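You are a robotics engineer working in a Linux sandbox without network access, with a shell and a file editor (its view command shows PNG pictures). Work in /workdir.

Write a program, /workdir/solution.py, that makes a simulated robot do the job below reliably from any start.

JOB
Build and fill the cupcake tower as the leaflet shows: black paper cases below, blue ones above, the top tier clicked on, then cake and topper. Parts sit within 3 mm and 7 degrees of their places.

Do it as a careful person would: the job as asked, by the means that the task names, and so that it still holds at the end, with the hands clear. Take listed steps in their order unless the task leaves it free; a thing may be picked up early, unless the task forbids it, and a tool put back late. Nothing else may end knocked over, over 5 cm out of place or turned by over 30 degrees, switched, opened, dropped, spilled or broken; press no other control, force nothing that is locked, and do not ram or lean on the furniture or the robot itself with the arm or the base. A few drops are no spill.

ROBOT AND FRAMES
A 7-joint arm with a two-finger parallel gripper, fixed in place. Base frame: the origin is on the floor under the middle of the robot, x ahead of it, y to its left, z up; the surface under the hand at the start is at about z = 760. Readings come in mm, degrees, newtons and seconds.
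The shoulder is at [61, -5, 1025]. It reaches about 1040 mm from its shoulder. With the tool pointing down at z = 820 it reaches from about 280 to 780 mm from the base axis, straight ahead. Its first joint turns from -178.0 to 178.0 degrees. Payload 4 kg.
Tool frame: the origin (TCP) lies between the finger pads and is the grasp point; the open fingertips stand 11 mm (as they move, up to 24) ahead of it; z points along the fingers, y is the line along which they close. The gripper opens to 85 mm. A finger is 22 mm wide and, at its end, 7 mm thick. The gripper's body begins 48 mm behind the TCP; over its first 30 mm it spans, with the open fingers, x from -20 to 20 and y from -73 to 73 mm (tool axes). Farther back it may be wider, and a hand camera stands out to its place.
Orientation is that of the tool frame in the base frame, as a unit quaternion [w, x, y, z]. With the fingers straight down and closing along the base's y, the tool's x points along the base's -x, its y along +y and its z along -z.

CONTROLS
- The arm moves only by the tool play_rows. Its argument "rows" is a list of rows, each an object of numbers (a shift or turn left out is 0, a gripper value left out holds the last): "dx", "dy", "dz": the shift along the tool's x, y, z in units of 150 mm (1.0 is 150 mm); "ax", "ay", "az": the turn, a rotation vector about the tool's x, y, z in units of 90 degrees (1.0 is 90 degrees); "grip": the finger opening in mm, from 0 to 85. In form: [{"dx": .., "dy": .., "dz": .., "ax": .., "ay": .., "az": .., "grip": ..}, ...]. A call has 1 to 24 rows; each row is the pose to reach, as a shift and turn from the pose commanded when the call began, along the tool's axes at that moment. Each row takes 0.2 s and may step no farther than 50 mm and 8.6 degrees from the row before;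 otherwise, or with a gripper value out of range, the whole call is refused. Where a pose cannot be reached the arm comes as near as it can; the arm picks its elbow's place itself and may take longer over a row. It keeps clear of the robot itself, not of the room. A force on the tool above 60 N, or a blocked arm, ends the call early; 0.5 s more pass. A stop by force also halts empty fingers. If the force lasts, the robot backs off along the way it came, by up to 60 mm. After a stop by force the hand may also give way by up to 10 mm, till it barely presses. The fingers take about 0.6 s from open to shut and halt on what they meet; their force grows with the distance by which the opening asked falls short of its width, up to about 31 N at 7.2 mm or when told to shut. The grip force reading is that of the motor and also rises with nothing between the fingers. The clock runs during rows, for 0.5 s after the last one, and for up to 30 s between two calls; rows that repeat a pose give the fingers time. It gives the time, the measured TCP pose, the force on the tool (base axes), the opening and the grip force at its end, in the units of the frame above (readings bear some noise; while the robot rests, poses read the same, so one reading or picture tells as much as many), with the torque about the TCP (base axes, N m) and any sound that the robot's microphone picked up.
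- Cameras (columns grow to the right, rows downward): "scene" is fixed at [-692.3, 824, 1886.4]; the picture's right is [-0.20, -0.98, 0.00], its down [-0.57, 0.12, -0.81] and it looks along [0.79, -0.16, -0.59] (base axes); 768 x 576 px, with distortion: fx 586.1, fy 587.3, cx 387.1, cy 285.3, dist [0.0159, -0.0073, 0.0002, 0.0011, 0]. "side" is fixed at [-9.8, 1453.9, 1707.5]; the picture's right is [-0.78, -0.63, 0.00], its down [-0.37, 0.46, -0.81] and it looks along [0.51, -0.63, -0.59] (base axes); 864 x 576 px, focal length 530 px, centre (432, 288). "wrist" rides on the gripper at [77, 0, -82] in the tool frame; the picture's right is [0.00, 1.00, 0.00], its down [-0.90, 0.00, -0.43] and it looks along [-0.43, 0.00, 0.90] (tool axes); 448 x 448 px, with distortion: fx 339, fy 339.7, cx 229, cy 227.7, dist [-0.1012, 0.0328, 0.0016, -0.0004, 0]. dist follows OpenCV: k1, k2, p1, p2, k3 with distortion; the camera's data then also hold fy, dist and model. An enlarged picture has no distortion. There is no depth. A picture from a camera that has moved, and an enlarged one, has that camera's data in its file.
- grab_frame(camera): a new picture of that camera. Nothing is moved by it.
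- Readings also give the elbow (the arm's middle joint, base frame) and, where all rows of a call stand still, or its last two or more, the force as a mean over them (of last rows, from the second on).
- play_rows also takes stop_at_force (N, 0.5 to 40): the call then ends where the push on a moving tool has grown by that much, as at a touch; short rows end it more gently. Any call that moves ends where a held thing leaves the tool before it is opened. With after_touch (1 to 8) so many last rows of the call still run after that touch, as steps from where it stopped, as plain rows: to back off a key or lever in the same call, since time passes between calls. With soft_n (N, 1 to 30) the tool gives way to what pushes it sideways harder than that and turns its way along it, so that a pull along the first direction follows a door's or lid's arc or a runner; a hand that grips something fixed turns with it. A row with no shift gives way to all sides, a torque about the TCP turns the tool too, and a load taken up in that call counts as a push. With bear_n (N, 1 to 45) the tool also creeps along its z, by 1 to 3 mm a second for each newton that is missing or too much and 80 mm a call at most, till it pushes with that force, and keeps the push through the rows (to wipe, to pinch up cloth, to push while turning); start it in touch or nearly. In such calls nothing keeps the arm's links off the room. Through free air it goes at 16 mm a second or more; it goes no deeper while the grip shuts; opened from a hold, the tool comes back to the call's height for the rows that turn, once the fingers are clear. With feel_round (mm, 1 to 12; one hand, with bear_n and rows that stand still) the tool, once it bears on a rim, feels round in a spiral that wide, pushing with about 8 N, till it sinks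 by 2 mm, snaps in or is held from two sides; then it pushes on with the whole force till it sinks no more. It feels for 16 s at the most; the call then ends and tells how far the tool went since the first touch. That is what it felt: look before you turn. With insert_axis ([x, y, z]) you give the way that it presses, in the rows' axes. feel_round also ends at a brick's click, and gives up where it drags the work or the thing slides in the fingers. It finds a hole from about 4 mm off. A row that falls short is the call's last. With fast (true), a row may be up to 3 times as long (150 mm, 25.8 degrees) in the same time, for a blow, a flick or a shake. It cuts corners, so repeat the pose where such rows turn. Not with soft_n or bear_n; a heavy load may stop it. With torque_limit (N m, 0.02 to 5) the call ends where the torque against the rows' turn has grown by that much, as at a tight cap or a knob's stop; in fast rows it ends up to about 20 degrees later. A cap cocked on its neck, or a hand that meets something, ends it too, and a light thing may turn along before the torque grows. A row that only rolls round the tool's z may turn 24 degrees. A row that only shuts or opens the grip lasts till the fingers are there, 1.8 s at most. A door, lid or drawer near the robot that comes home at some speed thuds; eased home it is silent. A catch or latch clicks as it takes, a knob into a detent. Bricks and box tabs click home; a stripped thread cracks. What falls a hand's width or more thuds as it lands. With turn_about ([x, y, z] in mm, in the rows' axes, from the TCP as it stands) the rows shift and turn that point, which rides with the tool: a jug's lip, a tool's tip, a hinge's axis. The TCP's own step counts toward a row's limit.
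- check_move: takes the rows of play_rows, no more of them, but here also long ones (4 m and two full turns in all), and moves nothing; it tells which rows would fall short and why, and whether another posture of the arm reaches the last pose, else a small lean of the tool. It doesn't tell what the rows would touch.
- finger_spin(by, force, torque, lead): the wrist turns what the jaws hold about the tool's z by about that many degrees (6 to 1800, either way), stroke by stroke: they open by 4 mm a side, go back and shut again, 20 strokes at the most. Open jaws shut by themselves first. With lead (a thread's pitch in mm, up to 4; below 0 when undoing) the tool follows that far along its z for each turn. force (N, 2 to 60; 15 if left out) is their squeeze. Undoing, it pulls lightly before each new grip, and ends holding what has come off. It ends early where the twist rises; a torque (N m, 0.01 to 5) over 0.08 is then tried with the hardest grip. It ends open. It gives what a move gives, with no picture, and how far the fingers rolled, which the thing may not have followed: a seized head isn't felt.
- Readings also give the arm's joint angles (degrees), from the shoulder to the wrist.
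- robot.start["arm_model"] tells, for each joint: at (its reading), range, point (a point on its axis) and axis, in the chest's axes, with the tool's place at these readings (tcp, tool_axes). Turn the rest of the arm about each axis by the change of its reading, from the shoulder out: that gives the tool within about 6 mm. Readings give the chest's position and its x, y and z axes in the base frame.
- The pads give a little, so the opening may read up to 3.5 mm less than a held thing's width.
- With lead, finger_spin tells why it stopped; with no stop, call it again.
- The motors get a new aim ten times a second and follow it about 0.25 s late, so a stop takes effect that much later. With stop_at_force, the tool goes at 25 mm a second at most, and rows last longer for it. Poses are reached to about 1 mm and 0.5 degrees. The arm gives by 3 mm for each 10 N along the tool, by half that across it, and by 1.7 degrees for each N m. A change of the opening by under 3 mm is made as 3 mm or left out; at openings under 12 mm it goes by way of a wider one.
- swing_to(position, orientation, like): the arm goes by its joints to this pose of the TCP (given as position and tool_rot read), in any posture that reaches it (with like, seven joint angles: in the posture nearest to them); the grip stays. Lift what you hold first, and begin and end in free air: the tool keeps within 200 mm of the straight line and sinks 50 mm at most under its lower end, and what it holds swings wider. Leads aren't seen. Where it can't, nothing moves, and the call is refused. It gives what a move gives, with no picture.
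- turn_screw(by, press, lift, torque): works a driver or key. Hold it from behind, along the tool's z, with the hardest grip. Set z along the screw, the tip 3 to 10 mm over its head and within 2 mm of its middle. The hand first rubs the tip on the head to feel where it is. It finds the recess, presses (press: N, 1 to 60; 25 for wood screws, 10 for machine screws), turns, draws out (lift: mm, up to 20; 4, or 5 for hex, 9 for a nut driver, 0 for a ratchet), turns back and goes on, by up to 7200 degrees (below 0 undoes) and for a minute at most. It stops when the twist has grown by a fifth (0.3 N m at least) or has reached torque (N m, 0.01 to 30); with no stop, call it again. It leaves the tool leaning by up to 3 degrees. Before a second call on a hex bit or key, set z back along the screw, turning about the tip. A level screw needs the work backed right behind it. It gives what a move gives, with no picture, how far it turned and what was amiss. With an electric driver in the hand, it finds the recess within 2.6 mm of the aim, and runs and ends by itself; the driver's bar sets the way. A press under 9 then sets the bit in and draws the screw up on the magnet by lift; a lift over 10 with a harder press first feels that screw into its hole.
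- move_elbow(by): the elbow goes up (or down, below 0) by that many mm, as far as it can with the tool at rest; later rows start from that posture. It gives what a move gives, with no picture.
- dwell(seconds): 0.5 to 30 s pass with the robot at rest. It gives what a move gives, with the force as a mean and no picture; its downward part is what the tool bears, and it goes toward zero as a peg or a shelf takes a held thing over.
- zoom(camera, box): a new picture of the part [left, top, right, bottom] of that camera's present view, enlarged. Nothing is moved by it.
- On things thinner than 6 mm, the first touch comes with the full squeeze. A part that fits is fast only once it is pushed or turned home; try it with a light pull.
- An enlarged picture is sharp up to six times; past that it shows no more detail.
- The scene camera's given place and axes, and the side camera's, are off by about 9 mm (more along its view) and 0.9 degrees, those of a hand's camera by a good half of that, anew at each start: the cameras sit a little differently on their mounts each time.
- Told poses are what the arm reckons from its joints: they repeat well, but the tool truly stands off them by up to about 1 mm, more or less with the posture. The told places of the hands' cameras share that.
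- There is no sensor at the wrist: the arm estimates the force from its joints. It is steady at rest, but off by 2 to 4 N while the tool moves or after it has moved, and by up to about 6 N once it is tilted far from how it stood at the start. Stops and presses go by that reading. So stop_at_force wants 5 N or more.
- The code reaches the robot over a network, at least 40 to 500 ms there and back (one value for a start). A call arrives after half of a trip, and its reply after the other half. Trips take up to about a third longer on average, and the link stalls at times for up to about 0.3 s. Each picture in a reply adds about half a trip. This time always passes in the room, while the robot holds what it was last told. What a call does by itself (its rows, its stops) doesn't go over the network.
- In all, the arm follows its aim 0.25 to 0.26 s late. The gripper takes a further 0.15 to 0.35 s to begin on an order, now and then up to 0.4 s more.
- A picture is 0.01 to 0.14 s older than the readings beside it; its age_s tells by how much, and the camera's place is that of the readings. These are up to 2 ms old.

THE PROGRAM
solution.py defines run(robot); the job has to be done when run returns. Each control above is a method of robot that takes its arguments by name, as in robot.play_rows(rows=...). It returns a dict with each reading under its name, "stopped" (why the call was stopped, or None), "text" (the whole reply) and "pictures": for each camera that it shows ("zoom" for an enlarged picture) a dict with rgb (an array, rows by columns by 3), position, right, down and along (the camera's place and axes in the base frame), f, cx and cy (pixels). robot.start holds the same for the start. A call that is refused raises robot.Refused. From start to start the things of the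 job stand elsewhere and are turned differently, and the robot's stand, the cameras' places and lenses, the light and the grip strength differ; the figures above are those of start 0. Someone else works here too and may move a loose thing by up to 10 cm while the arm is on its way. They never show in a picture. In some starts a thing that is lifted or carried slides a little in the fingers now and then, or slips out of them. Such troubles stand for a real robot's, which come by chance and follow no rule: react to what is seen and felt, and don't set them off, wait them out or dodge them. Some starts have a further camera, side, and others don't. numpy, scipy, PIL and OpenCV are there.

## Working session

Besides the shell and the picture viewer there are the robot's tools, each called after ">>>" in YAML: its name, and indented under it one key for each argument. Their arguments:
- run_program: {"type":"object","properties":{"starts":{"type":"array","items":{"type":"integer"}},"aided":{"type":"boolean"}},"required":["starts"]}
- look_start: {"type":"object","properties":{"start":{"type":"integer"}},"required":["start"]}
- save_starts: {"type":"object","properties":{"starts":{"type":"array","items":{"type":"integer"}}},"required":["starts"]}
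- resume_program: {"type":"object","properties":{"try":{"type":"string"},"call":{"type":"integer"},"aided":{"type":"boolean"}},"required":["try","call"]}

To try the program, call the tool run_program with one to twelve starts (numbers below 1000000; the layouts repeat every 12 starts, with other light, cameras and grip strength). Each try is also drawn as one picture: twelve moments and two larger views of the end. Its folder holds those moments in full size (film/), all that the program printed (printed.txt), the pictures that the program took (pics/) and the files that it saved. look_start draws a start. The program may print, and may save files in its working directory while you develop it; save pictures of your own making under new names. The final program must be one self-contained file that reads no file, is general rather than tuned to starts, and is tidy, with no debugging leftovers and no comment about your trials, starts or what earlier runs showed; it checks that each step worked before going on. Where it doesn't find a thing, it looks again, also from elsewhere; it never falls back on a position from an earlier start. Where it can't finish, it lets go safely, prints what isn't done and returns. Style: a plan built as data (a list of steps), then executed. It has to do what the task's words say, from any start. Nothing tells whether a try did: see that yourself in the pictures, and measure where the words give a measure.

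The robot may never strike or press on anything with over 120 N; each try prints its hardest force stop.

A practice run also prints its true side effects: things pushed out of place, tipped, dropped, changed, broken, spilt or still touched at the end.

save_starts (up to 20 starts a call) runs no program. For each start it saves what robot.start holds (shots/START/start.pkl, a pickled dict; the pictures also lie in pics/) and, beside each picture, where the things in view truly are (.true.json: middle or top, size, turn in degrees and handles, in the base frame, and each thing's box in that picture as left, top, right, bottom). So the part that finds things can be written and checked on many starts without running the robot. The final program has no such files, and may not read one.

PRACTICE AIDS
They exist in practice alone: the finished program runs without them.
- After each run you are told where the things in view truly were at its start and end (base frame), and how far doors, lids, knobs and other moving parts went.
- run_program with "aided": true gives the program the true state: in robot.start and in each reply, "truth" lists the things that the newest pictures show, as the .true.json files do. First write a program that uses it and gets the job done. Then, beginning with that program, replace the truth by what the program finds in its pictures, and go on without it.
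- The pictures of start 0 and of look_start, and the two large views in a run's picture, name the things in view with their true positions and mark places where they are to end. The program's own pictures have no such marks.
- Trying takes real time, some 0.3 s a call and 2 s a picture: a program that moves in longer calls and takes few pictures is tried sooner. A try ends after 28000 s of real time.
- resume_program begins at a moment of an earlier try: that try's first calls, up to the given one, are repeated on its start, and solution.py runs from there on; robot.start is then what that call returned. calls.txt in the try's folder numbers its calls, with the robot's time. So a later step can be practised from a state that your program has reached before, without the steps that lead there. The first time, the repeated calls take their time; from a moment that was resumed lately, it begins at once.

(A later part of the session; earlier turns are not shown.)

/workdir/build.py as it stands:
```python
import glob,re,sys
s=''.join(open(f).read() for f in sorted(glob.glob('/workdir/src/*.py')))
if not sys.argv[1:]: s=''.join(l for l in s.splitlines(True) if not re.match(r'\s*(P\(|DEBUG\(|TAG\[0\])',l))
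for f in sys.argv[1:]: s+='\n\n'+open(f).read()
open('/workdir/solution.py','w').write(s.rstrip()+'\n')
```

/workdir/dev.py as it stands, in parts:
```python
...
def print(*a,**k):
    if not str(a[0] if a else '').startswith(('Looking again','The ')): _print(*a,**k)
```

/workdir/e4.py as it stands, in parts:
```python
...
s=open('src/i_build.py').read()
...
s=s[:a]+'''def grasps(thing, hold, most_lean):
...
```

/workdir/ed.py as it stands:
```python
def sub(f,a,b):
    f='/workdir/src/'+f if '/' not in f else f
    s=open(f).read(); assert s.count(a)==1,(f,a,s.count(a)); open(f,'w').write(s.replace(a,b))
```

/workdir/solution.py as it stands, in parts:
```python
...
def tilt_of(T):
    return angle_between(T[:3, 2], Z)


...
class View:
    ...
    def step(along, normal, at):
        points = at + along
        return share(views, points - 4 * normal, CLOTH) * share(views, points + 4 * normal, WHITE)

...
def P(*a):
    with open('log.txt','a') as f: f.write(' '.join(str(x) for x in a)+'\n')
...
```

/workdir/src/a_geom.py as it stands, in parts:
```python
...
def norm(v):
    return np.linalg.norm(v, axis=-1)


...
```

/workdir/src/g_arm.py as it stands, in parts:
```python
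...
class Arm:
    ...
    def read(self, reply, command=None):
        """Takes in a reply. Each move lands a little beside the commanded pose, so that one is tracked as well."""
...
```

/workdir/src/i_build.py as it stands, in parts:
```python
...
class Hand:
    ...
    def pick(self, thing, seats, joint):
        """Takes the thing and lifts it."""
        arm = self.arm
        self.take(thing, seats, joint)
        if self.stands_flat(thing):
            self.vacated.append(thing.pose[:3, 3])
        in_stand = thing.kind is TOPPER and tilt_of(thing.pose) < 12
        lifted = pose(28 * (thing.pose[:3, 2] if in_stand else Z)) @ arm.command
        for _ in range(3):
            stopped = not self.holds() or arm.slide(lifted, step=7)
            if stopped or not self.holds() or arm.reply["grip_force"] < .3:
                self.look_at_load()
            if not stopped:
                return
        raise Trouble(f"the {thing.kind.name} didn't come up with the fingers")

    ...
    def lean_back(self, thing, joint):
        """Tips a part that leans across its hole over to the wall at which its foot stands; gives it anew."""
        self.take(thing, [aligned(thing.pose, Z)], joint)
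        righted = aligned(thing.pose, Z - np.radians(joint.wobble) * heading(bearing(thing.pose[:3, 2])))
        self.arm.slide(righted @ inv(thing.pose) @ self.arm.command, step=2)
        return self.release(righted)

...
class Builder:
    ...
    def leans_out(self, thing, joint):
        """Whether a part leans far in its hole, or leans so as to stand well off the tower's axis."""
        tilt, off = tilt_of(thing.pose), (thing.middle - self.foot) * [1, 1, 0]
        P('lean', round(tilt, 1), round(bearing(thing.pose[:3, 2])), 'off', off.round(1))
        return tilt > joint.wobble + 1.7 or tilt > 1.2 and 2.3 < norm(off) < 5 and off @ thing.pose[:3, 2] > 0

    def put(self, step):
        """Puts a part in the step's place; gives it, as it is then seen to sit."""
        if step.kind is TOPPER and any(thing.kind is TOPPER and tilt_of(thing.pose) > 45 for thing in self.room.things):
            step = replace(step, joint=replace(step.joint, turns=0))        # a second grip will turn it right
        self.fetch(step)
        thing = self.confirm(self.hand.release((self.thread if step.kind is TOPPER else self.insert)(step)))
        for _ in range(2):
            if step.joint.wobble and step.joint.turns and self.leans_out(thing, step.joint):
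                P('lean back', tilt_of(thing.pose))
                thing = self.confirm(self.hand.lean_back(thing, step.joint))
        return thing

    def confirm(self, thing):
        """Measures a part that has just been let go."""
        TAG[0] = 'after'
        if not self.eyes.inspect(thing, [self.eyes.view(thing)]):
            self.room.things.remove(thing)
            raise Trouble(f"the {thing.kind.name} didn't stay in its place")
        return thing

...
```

```bash
cd /workdir && awk '/^=== step 7/,/^=== step 8/' runs/072_start387/log.txt | grep -v "^  #" | cut -c1-170 | tail -30; grep -n "shows_turn" src/*.py
```

```text
=== step 7 cupcake in a black case call 247
merits [-inf]
measure a black case [-38.5 767.7 779.3] y-138.5 t80.4 d [ 0.4 -0.1  0.6] [-16.1  15.8   3.7] met 0.67 rate 0.62
TROUBLE the cupcake in a black case can't be reached
measure bottom tier [366.4 476.4 761.2] y-44.3 t0.1 d [ 0.  -0.5 -0. ] [-0.1 -0.  -0.2] met 0.81 rate 0.50
measure a black case [347.  403.1 783. ] y-44.3 t1.5 d [-0.7  0.5 -1.2] [-0.5  1.4 -0. ] met 0.14 rate 0.02
measure a black case [345.8 402.9 787.2] y-44.4 t9.9 d [-1.9  0.3  3. ] [-0.8  9.9  0.3] met 0.27 rate 0.02
survey 10 10 0
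merits [-inf]
measure a black case [-38.7 767.4 779.3] y-139.2 t80.6 d [-0.6 -1.8  1.9] [-13.6  12.5   1.6] met 0.66 rate 0.65
measure a black case [-39.5 768.1 778. ] y-138.3 t80.1 d [-0.7  0.7 -1.3] [-14.7  19.7   3.7] met 0.69 rate 0.66
load a black case [28.1  0.3 11. ] y89.6 t78.2 d [-1.4  0.3  0.5] [ 0.   1.7 -0. ] met 0.91 rate 0.00
short -1.010264526275023
merits [26.3]
measure a black case [ 61.4 641.7 787.2] y-67.8 t80.7 d [ 1.  -0.1 -0.4] [-3.7 -1.1  2.6] met 0.85 rate 0.86
measure a black case [ 61.1 641.5 787.3] y-65.8 t80.8 d [-0.4 -0.3  0.1] [-13.9  -5.7   2.7] met 0.94 rate 0.85
load a black case [11.8  0.5 43.9] y74.1 t157.1 d [-1.3  0.5  1.2] [ -8.3  -3.  -18. ] met 0.95 rate 0.00
load a black case [11.2 -0.4 43.2] y73.5 t157.8 d [-0.6 -0.9 -0.7] [ 0.2 -0.7 -0.5] met 1.00 rate 0.00
measure bottom tier [367.2 476.8 761.2] y-44.2 t0.1 d [0.7 0.4 0. ] [0.  0.  0.1] met 0.98 rate 0.42
short 0.08630322362807874
measure a black case [348.1 401.5 784.1] y-48.6 t0.3 d [-0.2 -1.2 -0.1] [ 0.3 -0.1 -4.4] met 0.76 rate 0.88
judge [-0.5 -1.6 -0.1] turn 4.4
=== step 8 middle tier call 353
src/c_kinds.py:32:    def shows_turn(self):
src/f_find.py:69:    return fit(views, kind, T, placed(T, middle), np.array(slack) * [1, 1, 1, 1, 1, kind.shows_turn], reaches, others)[:2]
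src/i_build.py:553:        turn = norm(turn_of(inv(seat) @ thing.pose)) if thing.kind.shows_turn else tilt_of(thing.pose)
```

```bash
cd /workdir && awk '/^=== step 16/,0' runs/072_start344/log.txt | grep -v "^  #" | cut -c1-150; echo; awk '/^=== step 15/,/^=== step 16/' runs/072_start382/log.txt | grep -v "^  #" | cut -c1-150
```

```text
=== step 16 topper call 449
merits [36.3]
measure topper [653.   82.7 769.6] y134.7 t3.9 d [ 0.2  1.3 -1. ] [ 0.6 -0.4 -2.3] met 0.78 rate 0.94
measure topper [652.3  83.5 770.1] y135.3 t3.6 d [-0.8  0.7  0.5] [0.7 0.4 0.7] met 0.93 rate 0.94
load topper [ 0.8  0.  60.4] y179.9 t179.5 d [0.2 0.1 0.1] [-0.1  0.1  0.1] met 0.79 rate 0.00
slide -1.5 0.64
load topper [ 0.9 -0.  60.2] y179.8 t179.5 d [ 0.3  0.1 -0.1] [-0.1  0.1  0. ] met 0.85 rate 0.00
load topper [ 1.2  0.  59.7] y179.5 t179.6 d [ 0.5  0.1 -0.6] [-0.   0.  -0.3] met 0.82 rate 0.00
measure cake [445.8 475.4 963.8] y-2.3 t0.1 d [ 0.1  0.3 -0.3] [0.1 0.  0. ] met 0.75 rate 1.00
slide -1.0 0.64
short -1.54935006965502
slide -1.5 0.64
short 0.35064993034507097
measure topper [446.1 474.9 988.8] y132.9 t5.0 d [ 0.7 -0.1 -0.1] [-2.7 -3.6  0.2] met 0.87 rate 0.97
lean 5.0 167 off [-1.5 -1.1  0. ]
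lean back 4.95587097997587
measure topper [446.5 474.8 988.6] y133.0 t5.5 d [ 0.5 -0.1 -0.1] [-0.1 -0.5  0.1] met 0.79 rate 0.94
measure topper [446.2 475.6 989.1] y132.7 t5.2 d [-0.3  0.9  0.4] [ 0.5  0.3 -0.3] met 0.98 rate 1.00
measure topper [445.5 475.6 988.8] y133.1 t3.9 d [-0.7 -0.  -0.3] [2.2 1.1 0.3] met 0.83 rate 0.99
lean 3.9 -39 off [ 2.7 -2.5  0. ]
lean back 3.9341095106486086
measure topper [445.3 476.  989.2] y133.1 t4.1 d [-0.2  0.3  0.4] [ 0.5 -0.2  0. ] met 0.73 rate 0.96
measure topper [445.8 476.2 989.2] y133.3 t4.5 d [0.5 0.2 0. ] [0.3 0.2 0.1] met 0.93 rate 0.99
measure topper [446.9 474.6 988.8] y133.1 t5.1 d [ 1.1 -1.5 -0.4] [ 0.5 -3.7  0. ] met 0.81 rate 0.97
judge [-0.7 -0.5 -0.1] turn 5.2
merits [29.5]
measure topper [447.4 475.2 988.9] y133.4 t5.7 d [0.5 0.6 0.1] [ 0.7 -0.7  0.3] met 0.84 rate 0.98
measure topper [447.  475.8 989.4] y133.2 t5.1 d [-0.3  0.6  0.5] [ 0.6  0.6 -0.2] met 0.96 rate 0.99
load topper [ 0.2 -0.1 60.7] y-180.0 t179.8 d [ 0.  -0.   0.1] [-0.  -0.1  0.1] met 0.81 rate 0.00
measure cake [446.3 476.3 963.5] y-2.3 t0.2 d [ 0.6  0.9 -0.3] [0.1 0.1 0. ] met 0.74 rate 1.01
slide -1.0 0.65
short -0.9811489380460898
slide -2.0 0.63
short 1.2247923168649777
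measure topper [446.1 475.6 989.1] y133.2 t2.5 d [ 0.1 -0.2  0.6] [ 0.5 -0.2  0.5] met 0.85 rate 0.94
lean 2.5 -125 off [ 0.6 -2.3  0. ]
lean back 2.5077480011958597
measure topper [446.  476.1 989.2] y133.3 t3.2 d [-0.   0.5  0. ] [ 0.5 -0.5  0.1] met 0.81 rate 0.95
measure topper [446.3 476.4 989.2] y133.3 t3.1 d [0.2 0.3 0.1] [0.2 0.4 0. ] met 0.95 rate 0.98
measure topper [446.2 474.8 988.9] y133.7 t3.4 d [-0.  -1.6 -0.4] [-1.5 -2.1  0.4] met 0.82 rate 0.99
lean 3.4 109 off [0.9 0.1 0. ]
judge [-0.5 -0.4  0.4] turn 3.5

=== step 15 cake call 484
merits [39.6]
measure cake [654.7  76.7 768.6] y-0.0 t0.1 d [-0.8 -0.1 -0.1] [-0.  -0.1 -0. ] met 1.00 rate 0.96
TROUBLE the cake has slipped
measure top tier [508.7 417.4 943.9] y-3.7 t0.1 d [ 0.7 -0.1  0. ] [ 0.  -0.1 -0. ] met 0.86 rate 0.97
measure cake [510.4 418.6 962.4] y-48.7 t0.7 d [ 1.7  1.2 -1.4] [ 0.4 -0.6 -0. ] met 0.17 rate 0.89
measure cake [511.6 423.4 958.7] y-48.8 t3.9 d [ 2.9  6.  -5.1] [ 1.6 -3.5 -0. ] met 0.45 rate 0.73
survey 2 2 0
merits [18.]
measure cake [920.  -90.9 771.6] y0.8 t14.2 d [-0.1  0.2  0.3] [ 0.8  0.4 -0. ] met 0.18 rate 0.86
measure cake [918.9 -89.5 770.5] y1.0 t15.6 d [-1.1  1.6 -0.8] [ 1.9  1.3 -0. ] met 0.11 rate 0.85
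measure cake [921.6 -93.3 770.7] y0.8 t13.7 d [ 1.6 -2.1 -0.6] [0.1 0.5 0.1] met 0.36 rate 0.65
measure cake [920.9 -93.4 769.3] y1.0 t13.8 d [ 0.8 -2.3 -2. ] [-0.6  1.4  0.3] met 0.28 rate 0.78
measure cake [920.1 -94.  769.1] y1.3 t14.2 d [ 0.  -2.8 -2.2] [-1.8  3.   0.8] met 0.28 rate 0.76
TROUBLE the cake is no longer where it was
measure top tier [508.4 417.4 943.6] y-3.7 t0.2 d [-0.3  0.1 -0.2] [ 0.  -0.1  0. ] met 0.87 rate 0.97
measure cake [510.9 418.6 961.3] y-48.7 t2.1 d [ 2.4  1.1 -2.3] [ 0.8 -1.9 -0. ] met 0.14 rate 0.84
measure cake [509.9 422.3 959.5] y-48.7 t0.7 d [ 1.5  4.8 -4.1] [0.7 0.  0. ] met 0.37 rate 0.86
survey 2 2 0
merits [39.8]
measure cake [656.6  76.8 767.4] y-0.0 t0.1 d [ 1.9  1.2 -1.4] [ 0.1 -0.1 -0. ] met 0.58 rate 0.93
load cake [-0.1  0.6 29. ] y135.9 t179.5 d [-0.1  0.6 -1.1] [-0.6 -0.   0.9] met 0.85 rate 0.00
measure top tier [508.4 417.6 943.6] y-3.7 t0.2 d [-0.1  0.2  0. ] [-0.  0. -0.] met 0.83 rate 0.93
short -0.24265850087431318
load cake [-0.1  0.7 28.5] y136.2 t178.8 d [-0.   0.1 -0.5] [-0.5 -0.6  0.3] met 0.64 rate 0.00
slide -1.5 0.88
load cake [-0.1  0.7 28.4] y136.2 t178.7 d [ 0.   0.1 -0.6] [-0.6 -0.7  0.3] met 0.65 rate 0.00
load cake [-0.1  0.9 28.2] y136.3 t177.9 d [ 0.   0.3 -0.8] [-1.3 -1.   0.4] met 0.66 rate 0.00
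measure cake [509.5 417.5 964. ] y-3.7 t1.7 d [1.4 0.2 0.4] [ 0.2 -1.7 -0. ] met 0.72 rate 0.98
judge [ 0.6 -0.2  0.4] turn 1.7
=== step 16 topper call 588
```

```bash
cd /workdir && cat > o103.py <<'E'
import glob,sys,re,numpy as np
num=lambda s:np.array([float(x) for x in s.replace(',',' ').split()])
for d in sorted(glob.glob(f'runs/{sys.argv[1]}_*')):
    txt=open(d+'/log.txt').read()
    blk=txt.split('=== step 14')[1].split('=== step')[0].split('\n')
    i=[i for i,x in enumerate(blk) if 'bear_n' in x]
    pos=lambda x:num(re.search(r'\[([^\]]*)\] j',x).group(1))
    a=pos([x for x in blk[:i[0]] if ' play ' in x][-1]); b=pos(blk[i[-1]]); u=a[:2]-[61,-5]; u/=np.linalg.norm(u)
    print(d[-3:],len(i),np.round([(b-a)[:2]@u,np.cross(np.r_[u,0],b-a)[2],(b-a)[2]],1),re.search(r'F (\[[^\]]*\])',blk[i[-1]]).group(1),blk[i[-1]].split('] o')[1][:200])
E
python3 o103.py 072
```

```text
340 1 [-0.3 -0.1 -4.9] [1.3, -0.9, 24.9]  12.5 39.1  ['mean force: [0.98, -1.05, 19.78]', 'heard: snap']
341 1 [-0.8 -0.2 -5.7] [0.6, 0.0, 24.5]  12.8 41.5  ['mean force: [0.62, -0.29, 20.23]', 'heard: snap']
342 1 [-0.7  0.  -4.5] [-2.3, 0.6, 24.4]  12.8 32.2  ['mean force: [-1.53, 0.44, 20.68]', 'heard: snap']
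343 1 [ 0.5  0.1 -6. ] [-2.4, -0.2, 26.3]  12.9 27.4  ['mean force: [-2.31, -0.22, 20.91]', 'heard: snap']
344 1 [-0.9  0.2 -5.9] [0.0, -0.7, 25.2]  12.5 30.3  ['mean force: [0.34, -0.97, 18.95]', 'heard: snap']
345 1 [-1.5 -0.9 -6.1] [-1.7, -0.9, 25.1]  12.7 30.1  ['mean force: [-0.98, -0.85, 19.07]', 'heard: snap']
347 1 [-0.8  0.1 -7.4] [0.0, 0.6, 25.3]  12.9 29.7  ['mean force: [-0.26, 1.04, 18.16]', 'heard: snap']
348 1 [-2.   0.1 -4.7] [0.4, -2.2, 25.7]  12.7 25.1  ['mean force: [0.43, -2.4, 19.79]', 'heard: snap']
349 1 [-1.  -0.3 -5.7] [-1.2, -0.2, 24.7]  12.5 29.6  ['mean force: [-1.16, 0.47, 19.2]', 'heard: snap']
382 1 [-0.1 -0.5 -1.9] [-0.8, 0.1, 25.5]  12.9 43.0  ['mean force: [-0.37, -0.26, 21.2]', 'heard: snap']
386 1 [ 0.6 -0.1 -5.8] [0.6, -1.3, 25.3]  12.8 28.3  ['mean force: [1.05, -0.96, 19.79]', 'heard: snap']
387 1 [-1.1 -0.3 -4.8] [-1.8, -2.7, 25.2]  12.8 36.5  ['mean force: [-1.39, -2.13, 19.76]', 'heard: snap']
```

```bash
cd /workdir && python3 - <<'E'
from ed import sub
sub('i_build.py','''        for _ in range(2):
            if step.joint.wobble and step.joint.turns and self.leans_out(thing, step.joint):
                P('lean back', tilt_of(thing.pose))
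                thing = self.confirm(self.hand.lean_back(thing, step.joint))
        return thing
''','''        for _ in range(3):
            if not (step.joint.wobble and step.joint.turns and self.leans_out(thing, step.joint)):
                break
            P('lean back', tilt_of(thing.pose))
            thing = self.confirm(self.hand.lean_back(thing, step.joint))
        return thing
''')
E
rm -rf src_bak13; cp -r src src_bak13
python3 build.py && python3 lint.py; grep -nE "\bP\(|DEBUG|TAG|open\(|pickle|truth" solution.py; cp solution.py final_v4.py; md5sum solution.py; wc solution.py; diff final_v3.py final_v4.py
```

```text
once []
undefined set()
long []
2b80c8dac2ce8b9d4841a963e76985e1  solution.py
 1797 11892 92643 solution.py
919a920,923
>     def inward(self, point):
>         """The level direction from the point toward the shoulder."""
>         return unit((self.shoulder - point) * [1, 1, 0])
> 
922c926
<         inward = unit((self.shoulder - apply(T, -Z * self.hand)) * [1, 1, 0])
---
>         inward = self.inward(apply(T, -Z * self.hand))
1267a1272,1273
> DRIFT = .4                          # how far the arm gives outward as it sets a part down
> SPLAY = .14                         # how far it gives outward for each mm that it gives upward under a firm press
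1465,1466c1471,1472
<     def press(self, poses, force):
<         self.arm.play(poses, bear_n=force, insert_axis=(self.arm.command[:3, :3].T @ -Z).tolist())
---
>     def press(self, poses, force, way=-Z):
>         self.arm.play(poses, bear_n=force, insert_axis=(self.arm.command[:3, :3].T @ unit(way)).tolist())
1488,1490c1494,1496
<         """Presses the held part down; tells whether it was heard to click."""
<         for force in (30, 42):
<             self.press([self.arm.command] * 10, force)
---
>         """Presses the held part down, and inward as much as the arm gives outward; tells whether it was heard to click."""
>         for force in (25, 32, 42):
>             self.press([self.arm.command] * 10, force, SPLAY * self.arm.inward(self.arm.pose[:3, 3]) - Z)
1561a1568
> SPRING = .7                                         # degrees of a twist that are lost in the grip
1573a1581
>         self.foot = None        # where the bottom tier itself was last measured
1592c1600
<         """The seats. A part that can wobble is set against the near side of its hole, where it stays more upright."""
---
>         """Where to aim for the seats. A part that can wobble is set against its hole's near side, to stay more upright."""
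1595,1596c1603,1605
<         lean = pose(turn=step.joint.wobble * unit(np.cross(Z, self.arm.shoulder - pivot[:3, 3])))
<         return [pivot @ lean @ inv(pivot) @ seat for seat in seats]
---
>         inward, wobble = self.arm.inward(pivot[:3, 3]), step.joint.wobble
>         allowance = pose(turn=wobble * np.cross(Z, inward)) if wobble else pose(DRIFT * inward)
>         return [pivot @ allowance @ inv(pivot) @ seat for seat in seats]
1609a1619,1620
>         if gauge.kind is BOTTOM:
>             self.foot = gauge.pose[:3, 3]
1656c1667
<             if not seen or abs(askew) < 1.2:
---
>             if not seen or abs(askew) < .9:
1658c1669
<             turn = -askew - .7 * np.sign(askew)
---
>             turn = -askew - SPRING * np.sign(askew)
1662c1673
<             self.arm.slide(self.hand.turned_on(seat, angle - 2 * np.sign(turn)))
---
>             self.arm.slide(self.hand.turned_on(seat, angle - SPRING * np.sign(turn)))
1704a1716,1720
>     def leans_out(self, thing, joint):
>         """Whether a part leans far in its hole, or leans so as to stand well off the tower's axis."""
>         tilt, off = tilt_of(thing.pose), (thing.middle - self.foot) * [1, 1, 0]
>         return tilt > joint.wobble + 1.7 or tilt > 1.2 and 2.3 < norm(off) < 5 and off @ thing.pose[:3, 2] > 0
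> 
1711,1713c1727,1730
<         for _ in range(2):
<             if step.joint.wobble and step.joint.turns and tilt_of(thing.pose) > step.joint.wobble + 1.7:
<                 thing = self.confirm(self.hand.lean_back(thing, step.joint))
---
>         for _ in range(3):
>             if not (step.joint.wobble and step.joint.turns and self.leans_out(thing, step.joint)):
>                 break
>             thing = self.confirm(self.hand.lean_back(thing, step.joint))
```

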